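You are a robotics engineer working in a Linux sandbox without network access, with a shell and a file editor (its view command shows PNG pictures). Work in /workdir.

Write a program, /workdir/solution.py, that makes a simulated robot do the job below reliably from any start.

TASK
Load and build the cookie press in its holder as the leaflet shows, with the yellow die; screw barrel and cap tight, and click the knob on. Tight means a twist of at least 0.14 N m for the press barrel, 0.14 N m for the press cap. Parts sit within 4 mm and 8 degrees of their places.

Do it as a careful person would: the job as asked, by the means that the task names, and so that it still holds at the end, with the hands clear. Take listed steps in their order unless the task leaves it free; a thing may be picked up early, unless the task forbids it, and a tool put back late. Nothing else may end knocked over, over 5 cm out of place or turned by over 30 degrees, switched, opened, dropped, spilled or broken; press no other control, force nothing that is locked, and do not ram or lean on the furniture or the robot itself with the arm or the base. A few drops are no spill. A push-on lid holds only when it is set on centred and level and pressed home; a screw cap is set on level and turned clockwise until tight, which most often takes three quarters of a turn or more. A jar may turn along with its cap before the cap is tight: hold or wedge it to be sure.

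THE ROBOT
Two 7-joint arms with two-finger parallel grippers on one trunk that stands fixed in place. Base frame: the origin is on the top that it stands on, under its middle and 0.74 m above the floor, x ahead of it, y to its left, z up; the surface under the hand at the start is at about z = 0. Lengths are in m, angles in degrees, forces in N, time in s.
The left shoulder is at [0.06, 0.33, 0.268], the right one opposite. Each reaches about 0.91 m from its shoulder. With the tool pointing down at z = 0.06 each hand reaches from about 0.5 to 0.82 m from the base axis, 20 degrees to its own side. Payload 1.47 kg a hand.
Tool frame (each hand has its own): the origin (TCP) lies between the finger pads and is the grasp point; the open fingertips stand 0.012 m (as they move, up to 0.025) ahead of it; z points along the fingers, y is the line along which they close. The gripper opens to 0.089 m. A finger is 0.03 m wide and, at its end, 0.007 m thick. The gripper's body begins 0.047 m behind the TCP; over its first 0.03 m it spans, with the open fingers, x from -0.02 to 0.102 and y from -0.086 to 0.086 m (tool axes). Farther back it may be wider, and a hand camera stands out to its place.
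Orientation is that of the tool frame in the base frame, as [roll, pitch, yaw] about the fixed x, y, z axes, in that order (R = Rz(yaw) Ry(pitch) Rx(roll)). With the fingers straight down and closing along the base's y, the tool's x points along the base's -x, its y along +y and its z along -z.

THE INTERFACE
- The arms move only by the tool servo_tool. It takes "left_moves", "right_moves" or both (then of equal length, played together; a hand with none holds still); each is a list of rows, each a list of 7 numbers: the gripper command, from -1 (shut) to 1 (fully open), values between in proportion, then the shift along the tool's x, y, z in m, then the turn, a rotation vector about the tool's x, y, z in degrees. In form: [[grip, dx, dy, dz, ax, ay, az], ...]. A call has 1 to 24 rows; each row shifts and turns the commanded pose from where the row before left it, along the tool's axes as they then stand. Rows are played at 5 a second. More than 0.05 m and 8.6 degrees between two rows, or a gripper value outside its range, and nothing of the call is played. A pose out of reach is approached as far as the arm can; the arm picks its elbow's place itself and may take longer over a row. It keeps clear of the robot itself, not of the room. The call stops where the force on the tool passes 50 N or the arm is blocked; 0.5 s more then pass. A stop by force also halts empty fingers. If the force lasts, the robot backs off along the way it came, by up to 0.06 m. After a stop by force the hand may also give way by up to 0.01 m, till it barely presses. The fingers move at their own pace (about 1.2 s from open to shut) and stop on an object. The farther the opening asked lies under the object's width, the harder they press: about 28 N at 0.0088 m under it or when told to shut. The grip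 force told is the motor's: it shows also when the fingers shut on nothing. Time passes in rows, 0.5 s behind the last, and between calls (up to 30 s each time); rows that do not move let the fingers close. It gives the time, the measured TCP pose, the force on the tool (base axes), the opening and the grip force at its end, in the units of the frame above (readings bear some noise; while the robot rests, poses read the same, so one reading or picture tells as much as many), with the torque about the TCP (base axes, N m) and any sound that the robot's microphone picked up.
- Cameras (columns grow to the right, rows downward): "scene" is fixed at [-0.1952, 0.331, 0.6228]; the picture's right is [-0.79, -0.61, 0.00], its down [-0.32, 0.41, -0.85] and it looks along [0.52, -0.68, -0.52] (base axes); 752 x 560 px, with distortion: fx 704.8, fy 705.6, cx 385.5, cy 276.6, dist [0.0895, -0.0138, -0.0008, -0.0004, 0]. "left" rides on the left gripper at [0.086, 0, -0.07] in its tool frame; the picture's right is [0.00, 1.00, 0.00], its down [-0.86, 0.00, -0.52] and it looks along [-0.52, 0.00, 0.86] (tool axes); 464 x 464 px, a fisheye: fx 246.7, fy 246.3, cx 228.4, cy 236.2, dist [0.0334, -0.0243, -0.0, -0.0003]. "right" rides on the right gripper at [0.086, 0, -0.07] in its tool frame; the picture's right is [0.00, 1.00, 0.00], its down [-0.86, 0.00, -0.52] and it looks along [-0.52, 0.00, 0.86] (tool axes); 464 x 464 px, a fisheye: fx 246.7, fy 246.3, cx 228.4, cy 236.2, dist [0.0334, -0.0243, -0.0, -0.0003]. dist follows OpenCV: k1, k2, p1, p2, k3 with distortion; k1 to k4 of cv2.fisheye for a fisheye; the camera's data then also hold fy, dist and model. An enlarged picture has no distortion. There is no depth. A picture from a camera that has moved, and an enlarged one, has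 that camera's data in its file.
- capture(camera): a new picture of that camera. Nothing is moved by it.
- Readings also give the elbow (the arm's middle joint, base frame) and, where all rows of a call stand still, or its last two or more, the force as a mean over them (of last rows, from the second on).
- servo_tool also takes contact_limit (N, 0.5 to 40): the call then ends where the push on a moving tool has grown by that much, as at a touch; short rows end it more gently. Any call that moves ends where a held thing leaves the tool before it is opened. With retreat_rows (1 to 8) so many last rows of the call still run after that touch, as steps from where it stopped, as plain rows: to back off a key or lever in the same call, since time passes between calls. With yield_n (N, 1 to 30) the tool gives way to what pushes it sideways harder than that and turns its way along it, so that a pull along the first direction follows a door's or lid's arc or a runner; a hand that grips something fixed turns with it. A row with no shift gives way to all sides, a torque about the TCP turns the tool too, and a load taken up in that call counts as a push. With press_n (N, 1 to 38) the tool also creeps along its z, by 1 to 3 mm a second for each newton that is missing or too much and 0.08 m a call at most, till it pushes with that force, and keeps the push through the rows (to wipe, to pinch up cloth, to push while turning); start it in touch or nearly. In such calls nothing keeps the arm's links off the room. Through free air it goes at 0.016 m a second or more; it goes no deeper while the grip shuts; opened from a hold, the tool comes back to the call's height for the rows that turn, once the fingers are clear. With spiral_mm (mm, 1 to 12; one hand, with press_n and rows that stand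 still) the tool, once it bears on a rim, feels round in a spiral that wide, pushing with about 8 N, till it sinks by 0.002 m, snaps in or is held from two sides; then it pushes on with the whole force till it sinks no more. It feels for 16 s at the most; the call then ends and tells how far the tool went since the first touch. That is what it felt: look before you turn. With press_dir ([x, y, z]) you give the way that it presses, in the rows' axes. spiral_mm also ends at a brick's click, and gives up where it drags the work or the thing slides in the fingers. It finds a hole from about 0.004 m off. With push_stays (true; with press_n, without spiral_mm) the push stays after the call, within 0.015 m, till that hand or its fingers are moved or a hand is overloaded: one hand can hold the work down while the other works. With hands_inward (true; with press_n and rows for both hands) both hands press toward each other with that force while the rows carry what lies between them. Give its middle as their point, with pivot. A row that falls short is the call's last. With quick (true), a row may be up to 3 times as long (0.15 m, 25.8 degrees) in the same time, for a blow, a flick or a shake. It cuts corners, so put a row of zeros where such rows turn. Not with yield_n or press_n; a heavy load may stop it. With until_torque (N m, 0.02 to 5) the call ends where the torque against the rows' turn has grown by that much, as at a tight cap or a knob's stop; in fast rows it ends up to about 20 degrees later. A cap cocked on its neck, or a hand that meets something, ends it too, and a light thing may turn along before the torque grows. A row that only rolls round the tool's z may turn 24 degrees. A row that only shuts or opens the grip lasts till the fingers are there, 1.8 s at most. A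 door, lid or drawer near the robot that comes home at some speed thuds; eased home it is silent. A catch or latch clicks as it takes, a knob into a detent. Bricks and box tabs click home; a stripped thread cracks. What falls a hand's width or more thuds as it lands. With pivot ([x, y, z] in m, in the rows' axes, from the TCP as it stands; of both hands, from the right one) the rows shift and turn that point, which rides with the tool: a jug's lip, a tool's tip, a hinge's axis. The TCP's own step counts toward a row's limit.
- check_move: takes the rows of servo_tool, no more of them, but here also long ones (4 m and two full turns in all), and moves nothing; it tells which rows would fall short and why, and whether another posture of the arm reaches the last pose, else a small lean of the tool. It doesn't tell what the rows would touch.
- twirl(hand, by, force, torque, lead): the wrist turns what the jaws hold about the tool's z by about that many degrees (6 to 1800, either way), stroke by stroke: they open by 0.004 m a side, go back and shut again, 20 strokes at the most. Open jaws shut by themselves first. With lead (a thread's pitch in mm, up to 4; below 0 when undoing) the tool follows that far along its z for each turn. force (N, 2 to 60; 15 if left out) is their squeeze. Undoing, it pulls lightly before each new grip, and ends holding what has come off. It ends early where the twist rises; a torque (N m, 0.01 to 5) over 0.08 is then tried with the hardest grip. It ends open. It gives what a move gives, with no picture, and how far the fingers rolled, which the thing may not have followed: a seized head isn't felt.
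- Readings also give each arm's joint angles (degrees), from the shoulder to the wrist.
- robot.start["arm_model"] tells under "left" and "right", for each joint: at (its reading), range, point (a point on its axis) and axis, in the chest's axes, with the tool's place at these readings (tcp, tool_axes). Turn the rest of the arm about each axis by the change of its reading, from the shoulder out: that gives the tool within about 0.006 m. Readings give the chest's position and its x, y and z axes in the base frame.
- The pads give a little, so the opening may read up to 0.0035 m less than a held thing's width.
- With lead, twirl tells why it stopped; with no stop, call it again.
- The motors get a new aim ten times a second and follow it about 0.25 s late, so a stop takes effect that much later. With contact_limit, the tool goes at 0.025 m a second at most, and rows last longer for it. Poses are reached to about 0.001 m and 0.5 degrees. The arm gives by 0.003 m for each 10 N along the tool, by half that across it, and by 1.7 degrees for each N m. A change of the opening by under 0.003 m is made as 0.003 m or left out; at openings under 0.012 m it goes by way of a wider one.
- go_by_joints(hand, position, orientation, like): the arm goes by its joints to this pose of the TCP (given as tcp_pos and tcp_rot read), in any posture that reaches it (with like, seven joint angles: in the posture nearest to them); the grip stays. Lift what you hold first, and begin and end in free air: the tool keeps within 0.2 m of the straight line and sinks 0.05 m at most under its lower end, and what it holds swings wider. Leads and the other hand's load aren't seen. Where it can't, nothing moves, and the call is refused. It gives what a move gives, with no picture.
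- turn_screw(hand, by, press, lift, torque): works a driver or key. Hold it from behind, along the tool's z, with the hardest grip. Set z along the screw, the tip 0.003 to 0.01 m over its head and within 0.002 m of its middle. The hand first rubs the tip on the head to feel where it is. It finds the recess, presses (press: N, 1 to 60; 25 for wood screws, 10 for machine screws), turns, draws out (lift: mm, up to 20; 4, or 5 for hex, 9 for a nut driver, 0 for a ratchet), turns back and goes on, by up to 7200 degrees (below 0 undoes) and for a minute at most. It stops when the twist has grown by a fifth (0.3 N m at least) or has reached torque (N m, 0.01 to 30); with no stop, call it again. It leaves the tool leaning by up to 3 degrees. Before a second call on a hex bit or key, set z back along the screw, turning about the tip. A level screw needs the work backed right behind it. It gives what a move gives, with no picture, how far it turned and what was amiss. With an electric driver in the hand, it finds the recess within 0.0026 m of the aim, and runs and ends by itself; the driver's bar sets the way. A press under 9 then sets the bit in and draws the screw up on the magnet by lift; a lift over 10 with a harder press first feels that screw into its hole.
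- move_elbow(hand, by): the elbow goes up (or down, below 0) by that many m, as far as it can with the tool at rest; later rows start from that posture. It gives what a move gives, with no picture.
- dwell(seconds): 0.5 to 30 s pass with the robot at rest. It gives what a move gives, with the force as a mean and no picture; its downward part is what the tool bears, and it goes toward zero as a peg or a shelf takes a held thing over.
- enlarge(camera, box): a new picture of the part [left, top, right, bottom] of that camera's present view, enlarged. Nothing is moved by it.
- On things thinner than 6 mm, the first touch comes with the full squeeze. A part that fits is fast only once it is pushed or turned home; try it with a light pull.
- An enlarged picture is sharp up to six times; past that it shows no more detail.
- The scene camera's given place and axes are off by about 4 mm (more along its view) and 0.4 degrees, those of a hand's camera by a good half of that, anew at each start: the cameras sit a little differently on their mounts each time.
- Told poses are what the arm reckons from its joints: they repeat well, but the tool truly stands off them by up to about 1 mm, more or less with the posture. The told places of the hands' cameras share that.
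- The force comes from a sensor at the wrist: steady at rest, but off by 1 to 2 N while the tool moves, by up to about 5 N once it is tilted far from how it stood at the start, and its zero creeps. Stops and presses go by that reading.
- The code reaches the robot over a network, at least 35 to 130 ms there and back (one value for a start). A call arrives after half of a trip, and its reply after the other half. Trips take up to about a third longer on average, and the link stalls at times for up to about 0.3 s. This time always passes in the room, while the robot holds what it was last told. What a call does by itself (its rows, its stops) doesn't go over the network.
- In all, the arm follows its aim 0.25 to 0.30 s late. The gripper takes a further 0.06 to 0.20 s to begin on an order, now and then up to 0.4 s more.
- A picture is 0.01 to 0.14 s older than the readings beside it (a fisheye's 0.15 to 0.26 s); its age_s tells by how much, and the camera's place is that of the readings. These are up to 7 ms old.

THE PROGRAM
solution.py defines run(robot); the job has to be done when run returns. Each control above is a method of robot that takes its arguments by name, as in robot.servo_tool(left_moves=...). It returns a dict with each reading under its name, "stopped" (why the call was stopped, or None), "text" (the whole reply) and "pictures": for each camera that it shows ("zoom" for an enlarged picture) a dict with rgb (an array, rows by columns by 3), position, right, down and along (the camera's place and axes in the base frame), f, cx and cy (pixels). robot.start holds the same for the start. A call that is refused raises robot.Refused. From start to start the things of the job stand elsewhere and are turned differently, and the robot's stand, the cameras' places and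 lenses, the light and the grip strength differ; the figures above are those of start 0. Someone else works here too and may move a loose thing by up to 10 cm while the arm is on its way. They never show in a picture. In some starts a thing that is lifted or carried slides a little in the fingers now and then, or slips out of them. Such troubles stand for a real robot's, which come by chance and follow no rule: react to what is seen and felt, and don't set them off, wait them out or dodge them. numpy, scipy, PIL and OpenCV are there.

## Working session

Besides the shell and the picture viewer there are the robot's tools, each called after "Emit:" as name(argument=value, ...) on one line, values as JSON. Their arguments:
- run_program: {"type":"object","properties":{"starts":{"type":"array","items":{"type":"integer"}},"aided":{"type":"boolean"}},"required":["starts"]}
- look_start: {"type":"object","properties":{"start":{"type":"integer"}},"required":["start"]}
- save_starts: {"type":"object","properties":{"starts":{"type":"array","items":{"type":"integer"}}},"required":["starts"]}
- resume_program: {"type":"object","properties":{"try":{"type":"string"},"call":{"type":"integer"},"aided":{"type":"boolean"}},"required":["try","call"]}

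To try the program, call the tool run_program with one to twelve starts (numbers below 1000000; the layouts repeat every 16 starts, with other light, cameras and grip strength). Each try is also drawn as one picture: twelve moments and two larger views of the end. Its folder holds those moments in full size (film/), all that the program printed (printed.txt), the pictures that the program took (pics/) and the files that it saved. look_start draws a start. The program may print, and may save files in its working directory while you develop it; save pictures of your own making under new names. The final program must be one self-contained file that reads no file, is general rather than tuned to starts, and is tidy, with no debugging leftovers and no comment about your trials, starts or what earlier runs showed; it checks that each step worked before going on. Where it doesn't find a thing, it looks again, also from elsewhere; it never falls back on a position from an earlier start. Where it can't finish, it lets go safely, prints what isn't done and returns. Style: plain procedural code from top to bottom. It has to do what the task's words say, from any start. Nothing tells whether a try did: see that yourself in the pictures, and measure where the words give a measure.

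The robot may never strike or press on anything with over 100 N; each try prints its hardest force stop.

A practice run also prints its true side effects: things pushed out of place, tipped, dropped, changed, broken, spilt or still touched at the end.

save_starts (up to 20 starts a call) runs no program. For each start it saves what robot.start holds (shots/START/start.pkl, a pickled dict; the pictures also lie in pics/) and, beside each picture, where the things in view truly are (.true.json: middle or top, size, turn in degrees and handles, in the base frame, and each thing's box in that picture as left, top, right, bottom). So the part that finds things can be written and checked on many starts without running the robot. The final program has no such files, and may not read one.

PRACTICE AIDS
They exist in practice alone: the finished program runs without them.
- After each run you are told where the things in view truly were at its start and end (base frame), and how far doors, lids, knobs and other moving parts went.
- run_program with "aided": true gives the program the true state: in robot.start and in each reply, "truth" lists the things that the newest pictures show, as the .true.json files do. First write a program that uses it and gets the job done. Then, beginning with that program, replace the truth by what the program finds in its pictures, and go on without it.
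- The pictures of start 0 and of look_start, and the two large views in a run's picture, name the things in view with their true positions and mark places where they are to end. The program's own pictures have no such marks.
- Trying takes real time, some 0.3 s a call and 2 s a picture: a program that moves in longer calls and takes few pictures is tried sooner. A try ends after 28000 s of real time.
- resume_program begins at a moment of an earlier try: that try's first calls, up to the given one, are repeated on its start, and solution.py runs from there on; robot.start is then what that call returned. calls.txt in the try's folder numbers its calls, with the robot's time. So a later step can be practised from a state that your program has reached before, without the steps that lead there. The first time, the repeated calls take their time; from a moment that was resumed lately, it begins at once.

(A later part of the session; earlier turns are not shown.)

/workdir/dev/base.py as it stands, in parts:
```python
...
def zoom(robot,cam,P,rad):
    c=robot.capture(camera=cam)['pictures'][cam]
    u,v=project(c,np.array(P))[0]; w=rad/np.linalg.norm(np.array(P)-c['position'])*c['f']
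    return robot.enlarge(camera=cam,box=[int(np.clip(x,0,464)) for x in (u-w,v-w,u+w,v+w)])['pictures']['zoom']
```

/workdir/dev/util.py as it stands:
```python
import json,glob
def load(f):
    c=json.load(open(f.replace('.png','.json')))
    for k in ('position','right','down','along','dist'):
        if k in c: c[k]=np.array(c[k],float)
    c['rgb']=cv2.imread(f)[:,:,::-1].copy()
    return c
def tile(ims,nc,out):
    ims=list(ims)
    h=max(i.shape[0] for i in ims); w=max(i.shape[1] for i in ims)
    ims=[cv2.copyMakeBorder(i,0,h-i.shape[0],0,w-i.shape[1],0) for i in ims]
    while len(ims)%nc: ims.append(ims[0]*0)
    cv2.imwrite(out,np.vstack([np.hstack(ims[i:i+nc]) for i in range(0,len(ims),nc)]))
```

View /workdir/v/b.jpg

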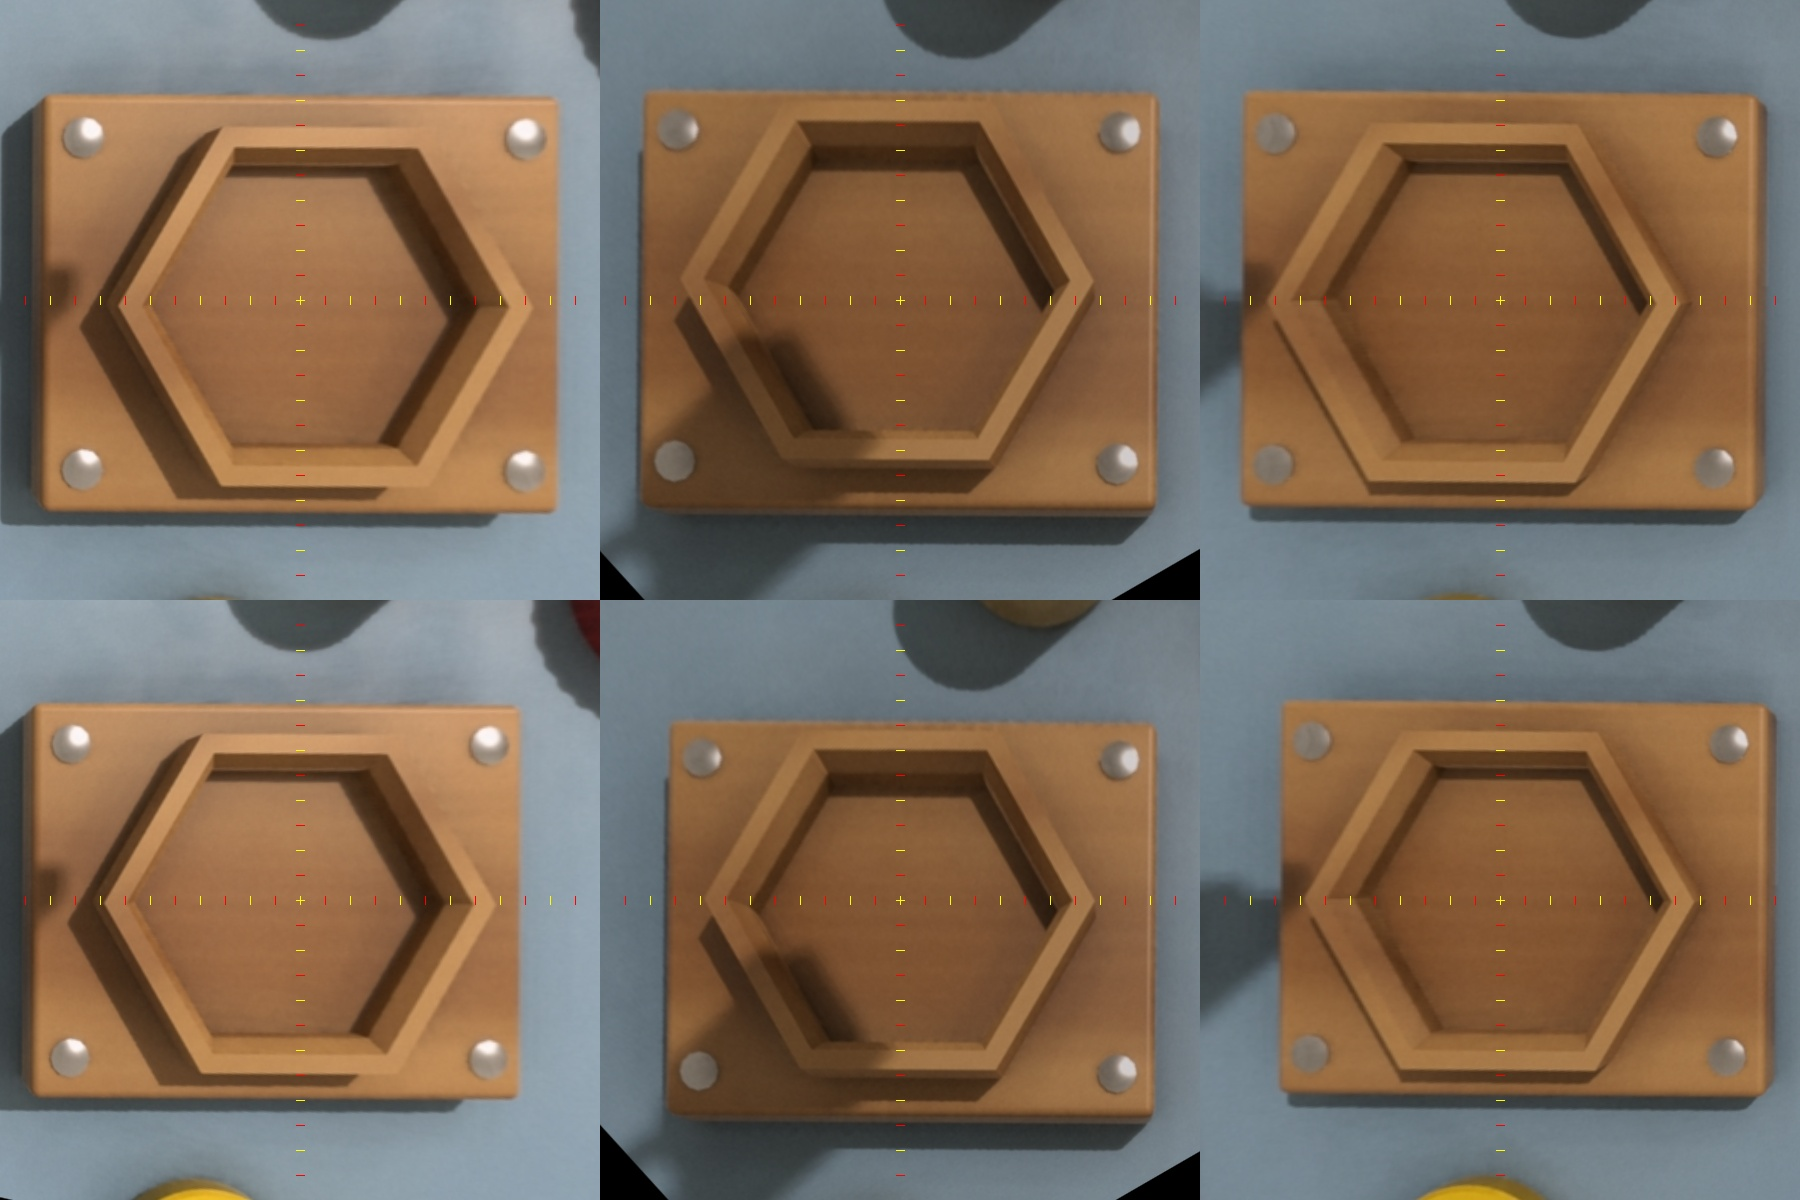

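```bash
cd /workdir; mkdir -p src; cat > src/a_head.py <<'EOF'
"""Loads and builds the cookie press in its holder.

The parts are found in the hand cameras' pictures and fitted in the leaflet's order. One hand, the
builder, fits them all from straight above. A part that it can't take that way (it lies on its side,
or stands too near the wall or the robot) is first set upright on a free spot.
Lengths are in m, angles in degrees, forces in N.
"""
import cv2
import numpy as np
from scipy import ndimage
from scipy.optimize import least_squares
from scipy.spatial.transform import Rotation

HANDS = ("left", "right")
UP = np.array([0.0, 0.0, 1.0])
FULL_OPENING = 0.089
FOLDED = np.array([0.0, 0.0, 0.0, 180.0, 0.0, 0.0, 0.0])

# The arm's links as capsules (link, from, to, radius), measured from its foot in the posture FOLDED.
LINKS = [
    (0, (0, 0, 0.0), (0, 0, 0.15), 0.052),
    (1, (0, 0, 0.19), (0, 0, 0.267), 0.052),
    (2, (0, 0.075, 0.267), (0, 0.075, 0.37), 0.052),
    (2, (0, 0.035, 0.395), (0, 0, 0.42), 0.05),
    (3, (0, 0, 0.46), (0.01, 0.03, 0.51), 0.05),
    (3, (0.03, 0.025, 0.54), (0.0525, 0.015, 0.56), 0.052),
    (4, (0.0525, -0.062, 0.56), (0.12, -0.05, 0.49), 0.052),
    (4, (0.13, -0.01, 0.46), (0.13, 0, 0.39), 0.047),
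    (5, (0.13, -0.02, 0.35), (0.13, -0.055, 0.30), 0.036),
    (5, (0.13, -0.055, 0.26), (0.13, -0.055, 0.2185), 0.038),
    (6, (0.13, 0, 0.2185), (0.206, 0, 0.215), 0.044),
    (6, (0.17, 0, 0.19), (0.206, 0, 0.15), 0.042),
]
# The mast between the arms as balls (x, y, z, radius).
MAST = [(0, 0, 0.02, 0.055), (0, 0, 0.065, 0.045), (0.035, 0, 0.11, 0.04), (-0.06, 0, 0.11, 0.045)] + [
    (0, 0, z, 0.03) for z in np.arange(0.11, 0.9, 0.04)]

# What the program knows so far: the robot, its last readings and the things on the table.
S = {}


def turn(axis, degrees):
    """Rotation matrix (or a stack of them) about a unit axis."""
    return Rotation.from_rotvec(np.radians(degrees)[..., None] * np.asarray(axis, float)).as_matrix()


def unit(vector):
    return vector / np.linalg.norm(vector, axis=-1, keepdims=True)


def angle_between(a, b):
    return np.degrees(np.arccos(np.clip(np.sum(unit(a) * unit(b), axis=-1), -1, 1)))


def tool_axes(yaw, lean=0.0):
    """The tool pointing down with its camera toward yaw; a lean above 0 lowers the camera."""
    return turn(UP, yaw) @ turn([0, 1, 0], lean) @ np.diag([1.0, -1.0, -1.0])

EOF
cat > src/b_arm.py <<'EOF'

# ---------------------------------------------------------------- the arms' geometry

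def link_frames(points, axes, change):
    """How each link is turned and shifted by a change of the joint angles (one change a row)."""
    R = np.tile(np.eye(3), (len(change), 1, 1))
    t = np.zeros((len(change), 3))
    frames = [(R, t)]
    for i in range(7):
        pivot = R @ points[i] + t
        R = R @ turn(axes[i], change[:, i])
        t = pivot - R @ points[i]
        frames.append((R, t))
    return frames


def learn_arm(hand):
    """Restates the robot's arm model in the posture FOLDED and covers the links with balls."""
    start = S["robot"].start
    model = start["arm_model"][hand]
    points = np.array(model["point"]) + start["chest position"]
    axes = unit(np.array(model["axis"]))
    frames = [(R[0], t[0]) for R, t in link_frames(points, axes, (FOLDED - model["at"])[None])]
    R, t = frames[7]
    arm = {"points": np.array([Ri @ p + ti for (Ri, ti), p in zip(frames, points)]),
           "axes": np.array([Ri @ a for (Ri, _), a in zip(frames, axes)]),
           "tcp": R @ (np.array(model["tcp"]) + start["chest position"]) + t,
           "tool": R @ Rotation.from_matrix(np.array(model["tool_axes"]).T).as_matrix(),
           "range": np.array(model["range"])}
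    arm["foot"] = arm["points"][0] * [1, 1, 0]
    balls = []
    for link, a, b, radius in LINKS:
        count = int(np.linalg.norm(np.subtract(a, b)) / 0.045) + 2
        balls += [(link, *(arm["foot"] + p), radius) for p in np.linspace(a, b, count)]
    arm["balls"] = np.array(balls)
    return arm


def forward(hand, q):
    """TCP places, tool axes and link frames for a stack of postures."""
    arm = S["arm"][hand]
    frames = link_frames(arm["points"], arm["axes"], np.atleast_2d(q) - FOLDED)
    R, t = frames[7]
    return R @ arm["tcp"] + t, R @ arm["tool"], frames


def inverse(hand, p, R, q, joints=range(7), rounds=10):
    """Postures near q that reach the poses (p, R) by the given joints, and which of them are sound."""
    arm, joints, q = S["arm"][hand], list(joints), np.array(q, float)
    for _ in range(rounds):
        tcp, tool, frames = forward(hand, q)
        error = np.c_[p - tcp, 0.3 * Rotation.from_matrix(R @ tool.transpose(0, 2, 1)).as_rotvec()]
        axes = np.stack([frames[i][0] @ arm["axes"][i] for i in joints], 1)
        points = np.stack([frames[i][0] @ arm["points"][i] + frames[i][1] for i in joints], 1)
        J = np.concatenate([np.cross(axes, tcp[:, None] - points), 0.3 * axes], 2)
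        step = (J @ np.linalg.solve(J.transpose(0, 2, 1) @ J + 2e-5 * np.eye(6), error[..., None]))[..., 0]
        q[:, joints] += np.degrees(step / np.maximum(1, np.abs(step).max(1, keepdims=True) / 0.5))
    q[:, 6] = (q[:, 6] + 180) % 360 - 180
    low, high = arm["range"][:, 0] + [8, 8, 8, 42, 8, 8, 8], arm["range"][:, 1] - [8, 8, 8, 3, 8, 8, 8]
    return q, (np.linalg.norm(error, axis=1) < 0.001) & np.all((q > low) & (q < high), axis=1)


def postures(hand, p, R, swivels=(0, -25, 25, -50, 50, -80, 80)):
    """Postures with the elbow up or swung aside for each pose: (index of the pose, posture)."""
    arm = S["arm"][hand]
    index = np.repeat(np.arange(len(R)), len(swivels))
    p, R = np.broadcast_to(p, (len(R), 3))[index], R[index]
    wrist = p - 0.25 * R[:, :, 2] - arm["foot"]
    bearing = np.degrees(np.arctan2(wrist[:, 1], wrist[:, 0]))
    roll = (bearing - np.degrees(np.arctan2(R[:, 0, 1], -R[:, 1, 1])) + 180) % 360 - 180
    sense = np.sign(arm["axes"][0, 2])
    q = np.tile([0.0, 0, 0, 135, 0, 45, 0], (len(index), 1))
    q[:, 2] = np.tile(swivels, len(index) // len(swivels))
    q[:, 0], q[:, 6] = sense * bearing - q[:, 2], sense * roll
    q, sound = inverse(hand, p, R, q, joints=(0, 1, 3, 4, 5, 6), rounds=14)
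    return index[sound], q[sound]


def tip_reach(opening):
    """How far the fingertips stand ahead of the TCP: they swing on links of 55 mm."""
    return np.sqrt(0.055 ** 2 - (opening / 2 - 0.009) ** 2) - 0.030


def hand_balls(opening):
    """The gripper as balls (x, y, z, radius) in the tool frame; the first 18 are the fingers' ends."""
    tip, y = tip_reach(opening), opening / 2
    sides = (-1, 1)
    balls = [(x, s * (y + r - 0.0005), tip - back, r) for s in sides for x in (-0.0115, 0, 0.0115)
             for back, r in ((0.0035, 0.004), (0.012, 0.0045), (0.023, 0.0055))]
    for s in sides:
        balls += [(x, s * (y + 0.008), tip - 0.036, 0.009) for x in (-0.008, 0.008)]
        balls += [(0, s * (y + 0.017), tip - 0.048, 0.013), (0, s * (y + 0.026), tip - 0.062, 0.015),
                  (0, s * 0.033, -0.068, 0.021), (0, s * 0.026, -0.097, 0.03), (0, s * 0.042, -0.14, 0.014),
                  (-0.037, s * 0.01, -0.11, 0.02)]
    balls += [(0, 0, -0.068, 0.022), (0, 0, -0.13, 0.04), (0.086, 0, -0.074, 0.022), (0.058, 0, -0.097, 0.012)]
    return np.array(balls)


def arm_balls(hand, frames):
    balls = S["arm"][hand]["balls"]
    links = balls[:, 0].astype(int)
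    centres = np.stack([frames[k][0] @ p + frames[k][1] for k, p in zip(links, balls[:, 1:4])], 1)
    return centres, balls[:, 4], links


def robot_balls(hand):
    """An arm and its gripper as they stand now, as balls in the base frame."""
    tcp, tool, frames = forward(hand, S["now"][hand + "_joint angles"])
    centres, radii, _ = arm_balls(hand, frames)
    gripper = hand_balls(S["now"][hand + "_width"])
    return np.r_[np.c_[centres[0], radii], np.c_[gripper[:, :3] @ tool[0].T + tcp[0], gripper[:, 3]]]


def gap_to_balls(centres, radii, others, other_radii):
    square = (np.sum(centres ** 2, -1)[..., None] + np.sum(others ** 2, -1)[..., None, :]
              - 2 * centres @ np.swapaxes(others, -1, -2))
    return (np.sqrt(np.maximum(square, 0)) - radii[:, None] - other_radii).min(axis=(1, 2))


def gap_to_room(centres, radii):
    """Least distance from the balls to the walls and the leaflets, each bounded by planes."""
    gap = np.full(len(centres), 1.0)
    for planes in S["walls"] + S["leaflets"]:
        gap = np.minimum(gap, ((centres @ planes[:, :3].T - planes[:, 3]).max(2) - radii).min(1))
    return gap


def gap_to_posts(centres, radii, posts):
    """Least distance from the balls to upright cylinders (x, y, radius, height)."""
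    gap = np.full(len(centres), 1.0)
    for x, y, radius, height in posts:
        aside = np.hypot(centres[..., 0] - x, centres[..., 1] - y) - radius
        above = centres[..., 2] - height
        outside = np.hypot(np.maximum(aside, 0), np.maximum(above, 0)) + np.minimum(np.maximum(aside, above), 0)
        gap = np.minimum(gap, (outside - radii).min(1))
    return gap


def clearance(hand, q, balls, posts, floor=0.0):
    """Room to spare in each posture; balls are the gripper and its load. Below 0 is too close."""
    tcp, tool, frames = forward(hand, q)
    centres, radii, links = arm_balls(hand, frames)
    gripper = np.einsum("nij,kj->nki", tool, balls[:, :3]) + tcp[:, None]
    end = np.concatenate([centres[:, links >= 5], gripper[:, 18:]], 1)
    end_radii = np.r_[radii[links >= 5], balls[18:, 3]]
    moving = np.concatenate([centres[:, links >= 2], gripper], 1)
    moving_radii = np.r_[radii[links >= 2], balls[:, 3]]
    other = robot_balls(HANDS[1 - HANDS.index(hand)])
    mast = np.array(MAST)
    gaps = [gap_to_room(centres[:, links >= 2], radii[links >= 2]) - 0.015,
            gap_to_room(gripper, balls[:, 3]) - 0.005,
            gap_to_posts(gripper, balls[:, 3], posts) - 0.002,
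            gap_to_posts(centres[:, links >= 5], radii[links >= 5], posts) - 0.015,
            gap_to_balls(end, end_radii, centres[:, links <= 2], radii[links <= 2]) - 0.008,
            gap_to_balls(gripper[:, :18], balls[:18, 3], centres[:, links == 0], radii[links == 0]) - 0.012,
            gap_to_balls(moving, moving_radii, mast[:, :3], mast[:, 3]) - 0.008,
            gap_to_balls(moving, moving_radii, other[:, :3], other[:, 3]) - 0.012]
    if floor:
        gaps.append((gripper[..., 2] - balls[:, 3]).min(1) - floor)
    else:
        body = len(hand_balls(0.0))
        gaps.append((gripper[:, 18:body, 2] - balls[18:body, 3]).min(1) - 0.005)
    return np.min(gaps, axis=0)


def wedge(middle, back, width):
    """A leaflet on its stand, as planes (normal, offset), from the middle of its front edge."""
    side = np.cross(UP, back)
    face = -0.892 * back + 0.452 * UP
    return np.array([[*face, face @ middle], [*UP, 0.268], [*side, side @ middle + width / 2],
                     [*-side, -side @ middle + width / 2], [*back, back @ middle + 0.2]])

EOF
cat > dev/truth.py <<'EOF'
import pickle,json,glob,sys,time
np.set_printoptions(precision=4,suppress=True,linewidth=170)
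exec(open('/workdir/dev/util.py').read())
class Fake: pass
def truth_of(i):
    T={}
    for cam in ['scene','left','right']:
        for t in json.load(open(f'/workdir/shots/{i%16}/pics/000_{cam}.true.json'))['things']:
            T[(t['name'],tuple(t['centre']))]=t
    T=list(T.values()); out={}
    dies=[t for t in T if t['name']=='press die' and t['yaw']==-90 and t['tilt']==0]
    blue=max(dies,key=lambda t:t['centre'][0])
    for t in T:
        n=t['name'].replace('press ','').replace(' dough','')
        if t in dies: n='blue' if t is blue else 'green'
        if n=='leaflet' and t['centre'][1]>0.1: n='leaflet2'
        while n in out: n+='_'
        out[n]=t
    sh=np.array(blue['centre'][:2])-[0.343,0.01]
    return out,sh
def fake(i):
    r=Fake(); r.start=pickle.load(open(f'/workdir/shots/{i}/start.pkl','rb'))
    S.clear(); S['robot']=r; S['now']=dict(r.start); S['arm']={h:learn_arm(h) for h in HANDS}
    return r
EOF
cat > dev/t.py <<'EOF'
exec(open('src/a_head.py').read()); exec(open('src/b_arm.py').read()); exec(open('dev/truth.py').read())
fake(9)
for q in ([29,-51,3,162,23,73,73],[-44,-38,1,167,-1,69,0],[-45,-38,0,167,0,71,0],[-43,-29,2,163,0,73,0]):
    S['now']['right_joint angles']=q; b=robot_balls('right'); k=np.argmin(b[:,1]-b[:,3]); print(k,len(S['arm']['right']['balls']),b[k,1]-b[k,3])
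fake(0)
for h,p,R in (('left',[0.3495,0.2499,0.3001],tool_axes(180)),('right',[0.4,-0.189,0.25],turn([0,1,0],-15)@tool_axes(180))):
    q=np.array([S['now'][h+'_joint angles']]); p0,R0,_=forward(h,q); rv=Rotation.from_matrix(R0[0].T@R).as_rotvec()
    for f in np.linspace(0,1,20): q,_=inverse(h,p0+(p-p0)*f,(R0[0]@Rotation.from_rotvec(rv*f).as_matrix())[None],q,rounds=3)
    print(q)
W=dict(ring=(0.054,0.011),die=(0.04,0.003),cocoa=(0.035,0.018),vanilla=(0.035,0.018),piston=(0.008,0.052),cap=(0.054,0.004),knob=(0.032,0.01),barrel=(0.044,0.012))
for i in range(16):
    fake(i); T,sh=truth_of(i)
    S['walls']=[np.array([[0,1,0,-0.54+sh[1]]])]
    L=T['leaflet']; back=turn(UP,L['yaw']+90)[:,0]
    S['leaflets']=[wedge(np.array(L['centre'])*[1,1,0]-0.0965*back,back,0.42)]
    S['now']['left_joint angles']=[0,-30,0,130,0,80,0]; S['now']['right_joint angles']=[0,-15,0,90,0,105,0]
    line=f'{i}: '
    for n,(w,tip) in W.items():
        if n not in T: continue
        posts=[(0.328+sh[0],-0.19+sh[1]+d,0.048,0.018) for d in (-0.012,0.012)]
        for m,t in T.items():
            if m==n or 'leaflet' in m: continue
            if t['tilt']>45: posts+=[(*(np.array(t['centre'])+turn(UP,t['yaw'])[:,0]*d)[:2],0.026,0.045) for d in (-0.025,0,0.025)]
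            else: posts.append((*t['centre'][:2],max(t['size'][:2])/2,t['size'][2]))
        t=T[n]; lying=t['tilt']>45
        yaws=np.arange(0,360,15.) if n not in('ring','barrel') or (n=='barrel' and not lying) else t['yaw']+np.arange(0,360,60. if n=='ring' else 180.)
        leans=[-45,-30,0,30] if lying else [-30,-15,0,15,30]
        Y,A=[a.ravel() for a in np.meshgrid(yaws,leans)]
        R=tool_axes(Y,A); c=np.array(t['centre'])*[1,1,0]
        if n=='barrel' and not lying: tip=0.06
        low=np.stack([0.015*np.sign(A),0*A,0*A+tip_reach(w)],1)
        p=c+[0,0,tip]-np.einsum('nij,nj->ni',R,low*[0.3,1,1])+UP*(0.0105*np.abs(np.sin(np.radians(A))))[:,None]
        res=''
        for h in HANDS:
            k,q=postures(h,p,R)
            if not len(k): continue
            cl=clearance(h,q,hand_balls(w+0.014),posts)
            q2,ok=inverse(h,p[k]*[1,1,0]+[0,0,0.125],R[k],q)
            cl=np.minimum(cl,clearance(h,q2,hand_balls(w+0.014),posts)); ok&=cl>0
            best=[f'{a}:{cl[ok&(A[k]==a)].max()*1000:.0f}' for a in sorted(set(A[k][ok]),key=abs)]
            res+=h[0]+' '+','.join(best[:4] if lying else best[:1] if best and best[0][0]=='0' else best[:3])+' '
        line+=f'| {n} {res}'
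    print(line)
EOF
time python3 dev/t.py
```

```text
19 37 -0.5265810150318765
73 37 -0.5434332409109869
33 37 -0.547948258667097
33 37 -0.5512904290353815
[[  32.1511  -36.3377  -12.4985  136.384    -7.4927   79.3899 -156.586 ]]
[[-46.2056 -62.7951  53.9469 142.1468  50.4118  73.3574 162.8373]]
0: | ring l 0:12 r -30:26,30:32 | die l 0:26 r 0:26 | cocoa l 0:42 r 0:9 | vanilla l 0:15 r 0:15 | piston l -15:53,15:53,-30:53 r 0:49 | cap l 0:28 r 0:28 | knob l -30:8,30:8 r -30:32,30:32 | barrel l 0:30,-30:33,30:26,-45:30 r 0:30,-30:33,30:26,-45:30 
1: | ring l 0:36 r 0:36 | die l -15:27,15:27,-30:25 r 0:27 | cocoa r 0:5 | vanilla l 0:41 r -15:32,15:42,-30:33 | piston r 15:18,-30:7,30:27 | cap l -15:29,15:29,-30:27 r 0:29 | knob l 0:33 r 0:33 | barrel l 0:36,-30:35,30:19,-45:30 r 0:36,-30:35,30:19,-45:30 
2: | ring l -30:15,30:15 r -15:19,15:36,-30:34 | die l -15:27,15:27,-30:25 r 0:27 | cocoa l -15:21,15:21,-30:19 r 0:21 | vanilla r 0:42 | piston l -30:3,30:26 r -30:17,30:28 | cap r 0:18 | knob l -30:32,30:18 r 0:33 | barrel l 0:36,-30:35,30:34,-45:30 r 0:36,-30:35,30:34,-45:30 
3: | ring r 0:36 | die l 0:27 r 0:27 | cocoa l -15:13,15:20,-30:16 r -15:21,15:18,-30:22 | vanilla r 0:42 | piston l -15:45,15:45,-30:58 r 0:59 | cap l 0:29 r 0:29 | knob l  r 15:34,-30:26,30:32 | barrel r 0:36,-30:34,30:16,-45:23 
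4: | ring l 0:36 r 0:36 | die l 0:24 r 0:24 | cocoa l -30:40,30:40 r 0:42 | vanilla l -15:42,15:42,-30:40 r 0:42 | piston l 0:44 r 0:42 | cap l  r -30:13,30:21 | knob l 0:33 r 0:33 | barrel l 0:9,-30:8,30:8,-45:5 r 0:9,-30:8,30:8,-45:5 
5: | ring l 0:36 r 0:36 | die l 0:0 r -30:25,30:25 | cocoa l -15:20,15:20,-30:24 r 0:19 | vanilla l -15:30,15:30,-30:33 r 0:42 | piston l -15:46,15:46,-30:46 r 0:46 | cap l -30:27,30:20 r 0:29 | knob l 0:33 r 0:33 | barrel l 0:31,-30:33,30:30,-45:30 r 0:31,-30:33,30:30,-45:30 
6: | ring l 0:30 r 0:30 | die l 0:27 r 0:27 | cocoa l 0:42 r -15:26,15:35,-30:40 | vanilla l -30:1,30:23 r 15:15,-30:2,30:30 | piston l 0:32 r 0:32 | cap l 0:25 r 0:25 | knob l 0:27 r 0:27 | barrel l 0:30,-30:24,30:12 r 0:30,-30:24,30:12 
7: | ring l 15:17,30:25 r 15:17,30:25 | die l 30:25 r -30:25,30:25 | cocoa l 0:37 r 0:37 | vanilla l -15:32,15:32,-30:34 r 0:33 | piston l -15:44,15:44,-30:45 r 0:41 | cap l -15:22,15:22,-30:12 r 0:1 | knob l -15:25,15:25,-30:27 r -15:2,15:2,-30:27 | barrel l 30:2 r  
8: | ring l 0:35 r 0:18 | die l 0:24 r 0:24 | cocoa l 0:33 r 0:33 | vanilla l 0:30 r 0:30 | piston l 0:39 r -15:29,15:47,-30:50 | cap l -15:9,15:9,-30:19 r 0:6 | knob r 15:19,-30:3,30:31 | barrel l 0:36,-30:35,30:34,-45:30 r 0:36,-30:35,30:34,-45:30 
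9: | ring l 0:36 r 0:36 | die l 0:17 r 0:17 | cocoa l -15:30,15:36,-30:39 r 0:36 | vanilla l 0:14 r 0:14 | piston l -15:62,15:62,-30:62 r 0:58 | cap l 0:29 r 0:29 | knob l 0:32 r 0:32 | barrel l 0:60 r 0:60 
10: | ring l 0:25 r 0:25 | die l -30:4,30:13 r 30:13 | cocoa l 0:7 r 0:7 | vanilla l 0:31 r 0:31 | piston l 0:57 r 0:58 | cap l -30:27,30:25 r 0:15 | knob l 0:24 r 0:24 | barrel l 0:36,-30:35,30:30,-45:30 r 0:36,-30:35,30:30,-45:30 
11: | ring l 0:35 r -15:35,15:35,-30:30 | die l 0:27 r 0:27 | cocoa l 0:42 r 0:42 | vanilla l 0:16 r -30:40,30:26 | piston l -15:60,15:60,-30:62 r 0:48 | cap l 0:29 r 0:29 | knob l -15:8,15:18,-30:10 r -30:14,30:10 | barrel l 0:36,-30:35,30:34,-45:30 r 0:36,-30:35,30:34,-45:30 
12: | ring l 0:36 r 0:34 | die l 0:27 r -15:26,15:27,-30:19 | cocoa l 0:22 r 0:22 | vanilla l -15:20,15:20,-30:23 r 0:30 | piston l 0:19 r 15:2,-30:41,30:55 | cap l 0:29 r 0:29 | knob r 0:13 | barrel l -30:35,30:21,-45:30 r 0:34,-30:35,30:25,-45:30 
13: | ring l 0:27 r 0:1 | die l -15:27,15:27,-30:25 r 0:27 | cocoa l 0:42 r 0:42 | vanilla l -15:8,-30:40,30:23 r -15:37,15:41,-30:40 | piston l 0:61 r 0:61 | cap l -30:27,30:22 r 0:29 | knob l 0:33 r 0:33 | barrel l 0:36,-30:35,30:19,-45:30 r 0:26,-30:35,30:19,-45:30 
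14: | ring l 0:25 r -15:12,15:25,-30:16 | die l 0:27 r 0:27 | cocoa l 0:42 r 0:42 | vanilla l 15:24,-30:30,30:40 r -15:12,15:12,-30:30 | piston l 0:26 r 0:26 | cap l -15:29,15:29,-30:27 r 0:29 | knob l 0:33 r 0:15 | barrel l -30:1,30:1 r -30:0,30:0 
15: | ring l 0:8 r -30:26,30:27 | die l 0:27 r 0:27 | cocoa l 0:39 r 0:39 | vanilla l -15:28,15:28,-30:26 r -15:21,15:21,-30:20 | piston l -15:37,-30:63,30:63 r 0:56 | cap l 0:29 r 0:29 | barrel l 0:30,-30:35,30:27,-45:30 r 0:30,-30:35,30:27,-45:30 
real	0m29.842s
user	0m27.441s
sys	0m2.451s
```

```bash
cd /workdir; python3 - <<'EOF'
s=open('src/a_head.py').read()
s=s.replace("(4, (0.0525, -0.062, 0.56), (0.12, -0.05, 0.49), 0.052),","(4, (0.0525, -0.08, 0.56), (0.12, -0.06, 0.49), 0.055),")
s=s.replace("(5, (0.13, -0.055, 0.26), (0.13, -0.055, 0.2185), 0.038),","(5, (0.13, -0.058, 0.26), (0.13, -0.06, 0.2185), 0.04),")
open('src/a_head.py','w').write(s)
EOF
cat > src/c_move.py <<'EOF'

# ---------------------------------------------------------------- moving

def call(control, **arguments):
    """Calls one of the robot's controls and keeps its readings."""
    reply = getattr(S["robot"], control)(**arguments)
    if "left_tcp_pos" in reply:
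        S["now"] = reply
    return reply


def tool_pose(hand):
    angles = S["now"][hand + "_tcp_rot"]
    return np.array(S["now"][hand + "_tcp_pos"]), Rotation.from_euler("xyz", angles, degrees=True).as_matrix()


def posture(hand):
    return np.array(S["now"][hand + "_joint angles"])


def opening(hand):
    return S["now"][hand + "_width"]


def play(hand, steps, **options):
    """Plays steps (shift, turn) with the present grip; returns why it was stopped, or None."""
    rows = [[S["grip"][hand]] + [float(x) for x in step] for step in steps]
    for first in range(0, len(rows), 24):
        reply = call("servo_tool", **{hand + "_moves": rows[first:first + 24]}, **options)
        if reply["stopped"]:
            return reply["stopped"]
    return None


def set_grip(hand, width, rows=1):
    S["grip"][hand] = float(np.clip(2 * width / FULL_OPENING - 1, -1, 1))
    play(hand, np.zeros((rows, 6)))


def straight_steps(hand, p, R, pace):
    p0, R0 = tool_pose(hand)
    swing = Rotation.from_matrix(R0.T @ R).as_rotvec(degrees=True)
    count = int(max(np.linalg.norm(p - p0) / pace, np.linalg.norm(swing) / 8)) + 1
    axes = R0 @ Rotation.from_rotvec(np.arange(count)[:, None] * swing / count, degrees=True).as_matrix()
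    return [np.r_[Ri.T @ (p - p0), swing] / count for Ri in axes]


def move(hand, p, R=None, pace=0.025, **options):
    """Moves the tool along a straight line; returns why it was stopped, or None."""
    return play(hand, straight_steps(hand, p, tool_pose(hand)[1] if R is None else R, pace), **options)


def align(hand, p, R):
    """Moves the tool to a near pose and takes out what error is left."""
    for _ in range(4):
        p0, R0 = tool_pose(hand)
        if np.linalg.norm(p - p0) < 0.0003 and Rotation.from_matrix(R0.T @ R).magnitude() < 0.005:
            break
        if move(hand, p, R):
            break


def route_clearance(hand, corners, balls, posts, floor):
    """Least clearance along routes given by their corner postures, shaped (route, corner, joint)."""
    share = np.linspace(0, 1, 26)[1:, None]
    q = corners[:, :-1, None] * (1 - share) + corners[:, 1:, None] * share
    return clearance(hand, q.reshape(-1, 7), balls, posts, floor).reshape(len(corners), -1).min(1)


def find_route(hand, start, goal, balls, posts):
    """Corner postures of a clear way through joint space that keeps the hand high, or None."""
    tcp, tool, _ = forward(hand, [start, goal])
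    lowest = (np.einsum("nj,kj->nk", tool[:, 2], balls[:, :3]) + tcp[:, 2:] - balls[:, 3]).min()
    floor = max(min(0.085, lowest - 0.006), 0.001)
    need = min(0.003, clearance(hand, [start, goal], balls, posts, floor).min() - 0.001)
    if route_clearance(hand, np.array([[start, goal]]), balls, posts, floor)[0] >= need:
        return [goal]
    limits = S["arm"][hand]["range"]
    for shares, spread in (([0.5], 8), ([0.5], 18), ([0.1, 0.9], 12), ([0.5], 30), ([0.1, 0.9], 22), ([0.2, 0.8], 35)):
        vias = start + np.array(shares)[:, None] * (goal - start)
        vias = vias + S["random"].normal(size=(400, len(shares), 7)) * spread * [1, 1, 1, 1, 1, 1, 2.5]
        vias = np.clip(vias, limits[:, 0] + 8, limits[:, 1] - 8)
        vias = vias[clearance(hand, vias.reshape(-1, 7), balls, posts, floor).reshape(400, -1).min(1) > 0.01][:100]
        if len(vias):
            routes = np.concatenate([np.tile(start, (len(vias), 1, 1)), vias, np.tile(goal, (len(vias), 1, 1))], 1)
            length = np.linalg.norm(np.diff(routes, axis=1) * [1, 1, 1, 1, 1, 1, 0.4], axis=2).sum(1)
            length[route_clearance(hand, routes, balls, posts, floor) < need] = np.inf
            if np.isfinite(length.min()):
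                return list(routes[np.argmin(length), 1:])
    return None


def travel(hand, goal, balls, posts):
    """Takes the arm to a posture through free air; tells whether it got there."""
    for _ in range(3):
        route = find_route(hand, posture(hand), np.asarray(goal, float), balls, posts)
        if route is None:
            return False
        try:
            for corner in route:
                start = posture(hand)
                count = int(np.max(np.abs(corner - start) / [35, 35, 35, 35, 45, 45, 170])) + 1
                for q in np.linspace(start, corner, count + 1)[1:]:
                    tcp, tool, _ = forward(hand, q)
                    angles = Rotation.from_matrix(tool[0]).as_euler("xyz", degrees=True)
                    reply = call("go_by_joints", hand=hand, position=tcp[0].tolist(),
                                 orientation=angles.tolist(), like=q.tolist())
                    if reply["stopped"]:
                        print("Stopped on the way:", reply["stopped"])
                        return False
            return True
        except S["robot"].Refused as refusal:
            print("Refused:", refusal)
    return False

EOF
cat > src/d_see.py <<'EOF'

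# ---------------------------------------------------------------- pictures

def corrected(picture, offset):
    """A picture's camera data with the mounting error (shift, turn; in its own axes) taken out."""
    axes = np.c_[picture["right"], picture["down"], picture["along"]]
    return dict(picture, eye=picture["position"] + axes @ offset[:3],
                axes=axes @ Rotation.from_rotvec(offset[3:]).as_matrix())


def project(view, points):
    """Pixels (column, row) of points in the base frame."""
    x, y, z = np.moveaxis((points - view["eye"]) @ view["axes"], -1, 0)
    if view.get("model") == "fisheye":
        radius = np.maximum(np.hypot(x, y), 1e-9)
        angle = np.arctan2(radius, z)
        bent = np.minimum(angle, 1.3) ** 2
        scale = angle * (1 + sum(k * bent ** (i + 1) for i, k in enumerate(view["dist"]))) / radius
    else:
        scale = 1 / np.maximum(z, 1e-3)
    return np.stack([view["cx"] + view["f"] * x * scale, view["cy"] + view.get("fy", view["f"]) * y * scale], -1)


def sample(image, pixels):
    pixels = np.clip(pixels, -9, 9999).astype(np.float32)
    return cv2.remap(image, pixels[..., 0], pixels[..., 1], cv2.INTER_LINEAR)


def wide_view(hand):
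    return corrected(call("capture", camera=hand)["pictures"][hand], S["offset"][hand])


def close_view(hand, point, radius):
    """An enlarged picture of the ball round a point, or None where the camera doesn't see it."""
    p, R = tool_pose(hand)
    view = dict(S["lens"][hand], eye=p + R @ S["lens"][hand]["eye"], axes=R @ S["lens"][hand]["axes"])
    half = radius / np.linalg.norm(point - view["eye"]) * view["f"]
    middle = project(view, point)
    if np.linalg.norm(middle - [view["cx"], view["cy"]]) > 210:
        return None
    box = np.clip(np.r_[middle - half, middle + half], 0, len(view["rgb"])).astype(int).tolist()
    return corrected(call("enlarge", camera=hand, box=box)["pictures"]["zoom"], S["offset"][hand])


def learn_lens(hand):
    """A hand camera's lens, with its place and axes in the tool frame."""
    p, R = tool_pose(hand)
    view = corrected(S["robot"].start["pictures"][hand], np.zeros(6))
    return dict(view, eye=R.T @ (view["eye"] - p), axes=R.T @ view["axes"])


def warmth(view):
    """Log of red over blue: low on the blue table, in light and in shade, and higher on every part."""
    levels = np.log(cv2.GaussianBlur(view["rgb"].astype(np.float32), (0, 0), 0.8) + 8)
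    return levels[..., 0] - levels[..., 2]


# ---------------------------------------------------------------- the holder

SCREWS = np.array([[x, y, 0.0102] for x in (-0.033, 0.033) for y in (-0.044, 0.044)])


def find_screws(view, holder):
    """Pixels of the holder's screw heads near where they are expected: [(which screw, pixel)]."""
    tone, found = warmth(view), []
    ticks = np.arange(-0.011, 0.011, 0.0002)
    patch = np.stack(np.meshgrid(ticks, ticks, [0.0], indexing="ij"), -1)[:, :, 0]
    away = np.linalg.norm(patch, axis=2)
    head, collar = away < 0.0035, (away > 0.0045) & (away < 0.006)
    template = (collar / collar.sum() - head / head.sum()).astype(np.float32)[20:-20, 20:-20]
    for k, screw in enumerate(SCREWS @ turn(UP, holder[2]).T + [*holder[:2], 0]):
        score = cv2.filter2D(sample(tone, project(view, screw + patch)), -1, template) * (away < 0.007)
        centre = screw + patch[np.unravel_index(np.argmax(score), score.shape)]
        pixels = project(view, centre + patch)
        levels = sample(tone, pixels)
        wood = np.median(levels[collar])
        grey = (levels < wood - 0.5 * (wood - np.percentile(levels[head], 80))) & (away < 0.0055)
        inside = pixels[collar].min() > 0 and pixels[collar].max() < len(tone)
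        if inside and score.max() > 0.4 and 0.85 < grey.sum() * 0.0002 ** 2 / (np.pi * 0.004 ** 2) < 1.12:
            found.append((k, project(view, centre + patch[grey].mean(0))))
    return found


def fit_holder(views, holder, offset=None):
    """The holder's (x, y, yaw) from its screws; with offset, also that mounting error of the camera."""
    seen = [(view, find_screws(view, holder)) for view in views]
    if sum(len(screws) for _, screws in seen) < (2 if offset is None else 8):
        return None

    def misfit(x):
        screws = SCREWS @ turn(UP, x[2]).T + [*x[:2], 0]
        errors = [] if offset is None else [x[3:6] * 60, x[6:] * 30]
        for view, found in seen:
            view = view if offset is None else corrected(view, x[3:])
            errors += [(project(view, screws[k]) - pixel) * np.linalg.norm(screws[k] - view["eye"]) / view["f"] * 1000
                       for k, pixel in found]
        return np.concatenate(errors)

    guess = np.r_[holder, [] if offset is None else offset]
    fit = least_squares(misfit, guess, x_scale=np.r_[0.001, 0.001, 1, np.full(len(guess) - 3, 0.001)],
                        loss="soft_l1", f_scale=0.2)
    print('holder fit', [len(s) for _, s in seen], np.round(fit.x * np.r_[1000, 1000, 1, np.full(len(guess) - 3, 1000)], 2), 'rms', np.std(fit.fun).round(3))  # DEBUG
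    return fit.x if np.median(np.abs(fit.fun)) < 0.5 else None

EOF
cat > dev/e4.py <<'EOF'
np.set_printoptions(precision=4,suppress=True,linewidth=170)
def setup(robot):
    S.clear(); S.update(robot=robot,now=robot.start,grip={h:1.0 for h in HANDS},offset={h:np.zeros(6) for h in HANDS},random=np.random.default_rng(0))
    S['arm']={h:learn_arm(h) for h in HANDS}; S['lens']={h:learn_lens(h) for h in HANDS}
    S['walls']=[np.array([[0,1,0,-0.54]])]; back=turn(UP,-4.)[:,0]
    S['leaflets']=[wedge(np.array([0.603,-0.125,0])-0.0965*back,back,0.42)]
def goto(h,p,R,posts=[]):
    balls=hand_balls(opening(h))
    k,q=postures(h,np.array(p),R[None]); cl=np.minimum(clearance(h,q,balls,posts),0.02)-np.abs(q[:,2])*1e-4
    assert travel(h,q[np.argmax(cl)],balls,posts)
def st(h,tag=''):
    r=S['now']; print(tag,r['time_s'],r[h+'_tcp_pos'],r[h+'_tcp_rot'],'F',r[h+'_wrist_force'],'T',r[h+'_torque'],'w',r[h+'_width'],r[h+'_finger_force'],r['stopped'],{k:v for k,v in r.items() if not k.startswith(('left_','right_','chest','time','text','stopped','pictures','truth','left joints','right joints'))})
T=dict(ring=(0.434,0.063),die=(0.411,-0.203),cocoa=(0.443,-0.288),vanilla=(0.242,-0.164),piston=(0.295,-0.368),barrel=(0.433,-0.04),cap=(0.255,-0.092),knob=(0.339,-0.298))
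EOF
cat > dev/e4b.py <<'EOF'
import pickle
def run(robot):
    setup(robot); h='right'
    assert travel('left',[0,-30,0,130,0,80,0],hand_balls(0.089),[])
    H=np.array([0.328,-0.19,0.]); views=[]
    for yaw,z in ((170,0.125),(90,0.18),(0,0.125),(-90,0.125),(-120,0.18)):
        goto(h,[H[0],H[1],z],tool_axes(yaw)); views.append(close_view(h,np.r_[H[:2],0.01],0.07))
    x=fit_holder(views,H,np.zeros(6)); S['offset'][h]=x[3:]; H=x[:3]
    x=fit_holder([corrected(v,x[3:]) for v in views],H,x[3:]); S['offset'][h]=x[3:]; H=x[:3]
    print(repr(x))
    log={}
    for n,rad,z in (('ring',.042,.011),('barrel',.06,.044),('cap',.038,.008),('vanilla',.03,.014),('die',.03,.004),('knob',.026,.012),('piston',.048,.035)):
        c=np.r_[T[n],z]; log[n]=[]
        for yaw,lean in ((-90,0),(90,0),(-90,35)):
            if n in('knob','piston') and lean: yaw=90
            zz=0.15 if n=='barrel' else 0.125
            if lean: zz=0.125 if n=='barrel' else 0.1
            goto(h,[c[0],c[1],zz],tool_axes(yaw,lean),[(*T['barrel'],0.023,0.088),(*T['piston'],0.01,0.07)])
            log[n].append(close_view(h,c,rad))
    pickle.dump(log,open('log.pkl','wb'))
    p,R=tool_pose(h)
    for d in (0.0003,0.0003,0.0003,-0.0003,-0.0003,-0.0003,0.001,-0.001):
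        play(h,[[d,0,0,0,0,0]]); st(h,d)
EOF
cat src/a_head.py src/b_arm.py src/c_move.py src/d_see.py dev/e4.py dev/e4b.py > solution.py
```

```text
(no output)
```

Emit:
run_program(starts=[9])

```text
start 9: the program crashed; ended at 66 s after 47 calls; force stops 0; side effects: none; picture: runs/006_start9/film.png
truly, at the start (base frame, m): press ring middle [0.434, 0.063, 0.011], turned -131.0 degrees; press die middle [0.411, -0.203, 0.004], turned 7.0 degrees; cocoa dough middle [0.443, -0.288, 0.014], turned 126.0 degrees; vanilla dough middle [0.242, -0.164, 0.014], turned 93.0 degrees; press piston middle [0.295, -0.368, 0.035], turned -111.0 degrees; press barrel middle [0.433, -0.04, 0.044], turned -90.0 degrees; press cap middle [0.255, -0.092, 0.008], turned -177.0 degrees; press knob middle [0.339, -0.298, 0.012], turned -153.0 degrees; leaflet middle [0.603, -0.125, 0.133], turned -94.0 degrees; press die middle [0.343, 0.01, 0.004], turned -90.0 degrees; round mould cup middle [0.408, 0.145, 0.015], turned -90.0 degrees; press die middle [0.258, 0.01, 0.004], turned -90.0 degrees; hexagon mould cup middle [0.328, 0.145, 0.015], turned -106.0 degrees; mould button middle [0.438, 0.23, 0.008], turned -90.0 degrees; square mould cup middle [0.248, 0.153, 0.015], turned -98.0 degrees; mould button middle [0.243, 0.212, 0.008], turned -90.0 degrees
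truly, at the end (base frame, m): press ring middle [0.434, 0.063, 0.011], turned -131.0 degrees; press die middle [0.411, -0.203, 0.004], turned 7.0 degrees; cocoa dough middle [0.443, -0.288, 0.014], turned 126.0 degrees; vanilla dough middle [0.242, -0.164, 0.014], turned 93.0 degrees; press piston middle [0.295, -0.368, 0.035], turned -111.0 degrees; press barrel middle [0.433, -0.04, 0.044], turned -90.0 degrees; press cap middle [0.255, -0.092, 0.008], turned -177.0 degrees; press knob middle [0.339, -0.298, 0.012], turned -153.0 degrees; press die middle [0.258, 0.01, 0.004], turned -90.0 degrees; press die middle [0.343, 0.01, 0.004], turned -90.0 degrees; leaflet middle [0.622, 0.34, 0.133], turned -90.0 degrees; mould button middle [0.438, 0.23, 0.008], turned -90.0 degrees; square mould cup middle [0.248, 0.153, 0.015], turned -98.0 degrees; hexagon mould cup middle [0.328, 0.145, 0.015], turned -106.0 degrees; mould button middle [0.243, 0.27, 0.008], turned -90.0 degrees; round mould cup middle [0.408, 0.145, 0.015], turned -90.0 degrees
holder fit [4, 4, 4, 4, 4] [ 328.5  -190.46   -0.36    1.45   -3.07   -2.08   -6.76   -0.73   -1.09] rms 0.244
holder fit [4, 4, 4, 4, 4] [ 328.5  -190.46   -0.36    1.47   -3.1    -2.08   -6.86   -0.8    -1.13] rms 0.243
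array([ 0.3285, -0.1905, -0.3558,  0.0015, -0.0031, -0.0021, -0.0069, -0.0008, -0.0011])
Traceback (most recent call last):
  File "solution.py", line 480, in run
    goto(h,[c[0],c[1],zz],tool_axes(yaw,lean),[(*T['barrel'],0.023,0.088),(*T['piston'],0.01,0.07)])
    ~~~~^^^^^^^^^^^^^^^^^^^^^^^^^^^^^^^^^^^^^^^^^^^^^^^^^^^^^^^^^^^^^^^^^^^^^^^^^^^^^^^^^^^^^^^^^^^^
  File "solution.py", line 459, in goto
    assert travel(h,q[np.argmax(cl)],balls,posts)
                      ~~~~~~~~~^^^^
ValueError: attempt to get argmax of an empty sequence
```

```bash
cd /workdir; cat > dev/t.py <<'EOF'
for f in 'a_head b_arm c_move d_see'.split(): exec(open(f'src/{f}.py').read())
exec(open('dev/truth.py').read())
fs=sorted(glob.glob('runs/004_start9/pics/*zoom.png'))+sorted(glob.glob('runs/006_start9/pics/*zoom.png'))[:5]
H=np.array([0.3285,-0.1905,-0.36]); off=np.array([0.0015,-0.0031,-0.0021,-0.0069,-0.0008,-0.0011])
vs=[corrected(load(f),off) for f in fs]; seen=[(v,find_screws(v,H)) for v in vs]; print([len(s) for v,s in seen])
def mis(x):
    sc=np.array([[a*x[9],b*x[10],x[11]] for a in(-1,1) for b in (-1,1)])@turn(UP,x[2]).T+[*x[:2],0]; e=[]
    for v,f in seen:
        v=corrected(v,x[3:9]); e+=[(project(v,sc[k])-px)*np.linalg.norm(sc[k]-v['eye'])/v['f']*1000 for k,px in f]
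    return np.concatenate(e)
r=least_squares(mis,np.r_[H,off,0.033,0.044,0.0102],x_scale=0.001)
print(r.x*1000,np.std(r.fun)); i=0
for v,f in seen: print(r.fun[i:i+2*len(f)].round(2)); i+=2*len(f)
off=r.x[3:9]; np.save('v/cal9.npy',off)
fs=sorted(glob.glob('runs/006_start9/pics/*zoom.png'))[5:]
tile([cv2.imread(f) for f in fs[:3]+fs[3:6]+fs[9:12:2]],4,'v/a.jpg')
EOF
python3 dev/t.py
```

```text
[4, 3, 4, 4, 4, 4, 3, 4, 4, 4, 4, 4, 4, 4, 4]
[ 328.5324 -190.4133 -956.7893    1.4373  -18.007    25.2168   -1.9929   -2.0028   10.3128   32.8563   43.7982  -20.6618] 0.24414185559488788
[ 0.31 -0.09  0.03  0.04  0.27 -0.12  0.09 -0.03]
[ 0.06 -0.03 -0.19 -0.08 -0.31 -0.02]
[ 0.08  0.03  0.09  0.15 -0.09 -0.19  0.05 -0.14]
[-0.12  0.25 -0.24  0.17  0.    0.07 -0.12 -0.  ]
[ 0.06  0.2  -0.01  0.15  0.16  0.18  0.04  0.01]
[ 0.02 -0.34 -0.21 -0.31 -0.   -0.36 -0.17 -0.31]
[0.5  0.17 0.41 0.28 0.45 0.28]
[ 0.01 -0.16  0.03  0.01 -0.11 -0.3  -0.13 -0.13]
[-0.41 -0.18 -0.13 -0.14 -0.44 -0.09 -0.17  0.02]
[ 0.47 -0.14  0.48  0.12  0.34 -0.15  0.28  0.03]
[-0.19 -0.01 -0.31 -0.27  0.03 -0.05 -0.09 -0.4 ]
[-0.07 -0.16  0.09 -0.16 -0.01 -0.16  0.08 -0.1 ]
[ 0.06  0.17  0.33  0.29 -0.11  0.12  0.13  0.17]
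[ 0.08 -0.44  0.03 -0.15 -0.04 -0.26  0.01 -0.07]
[-0.17  0.67 -0.53  0.76 -0.26  0.53 -0.53  0.67]
```

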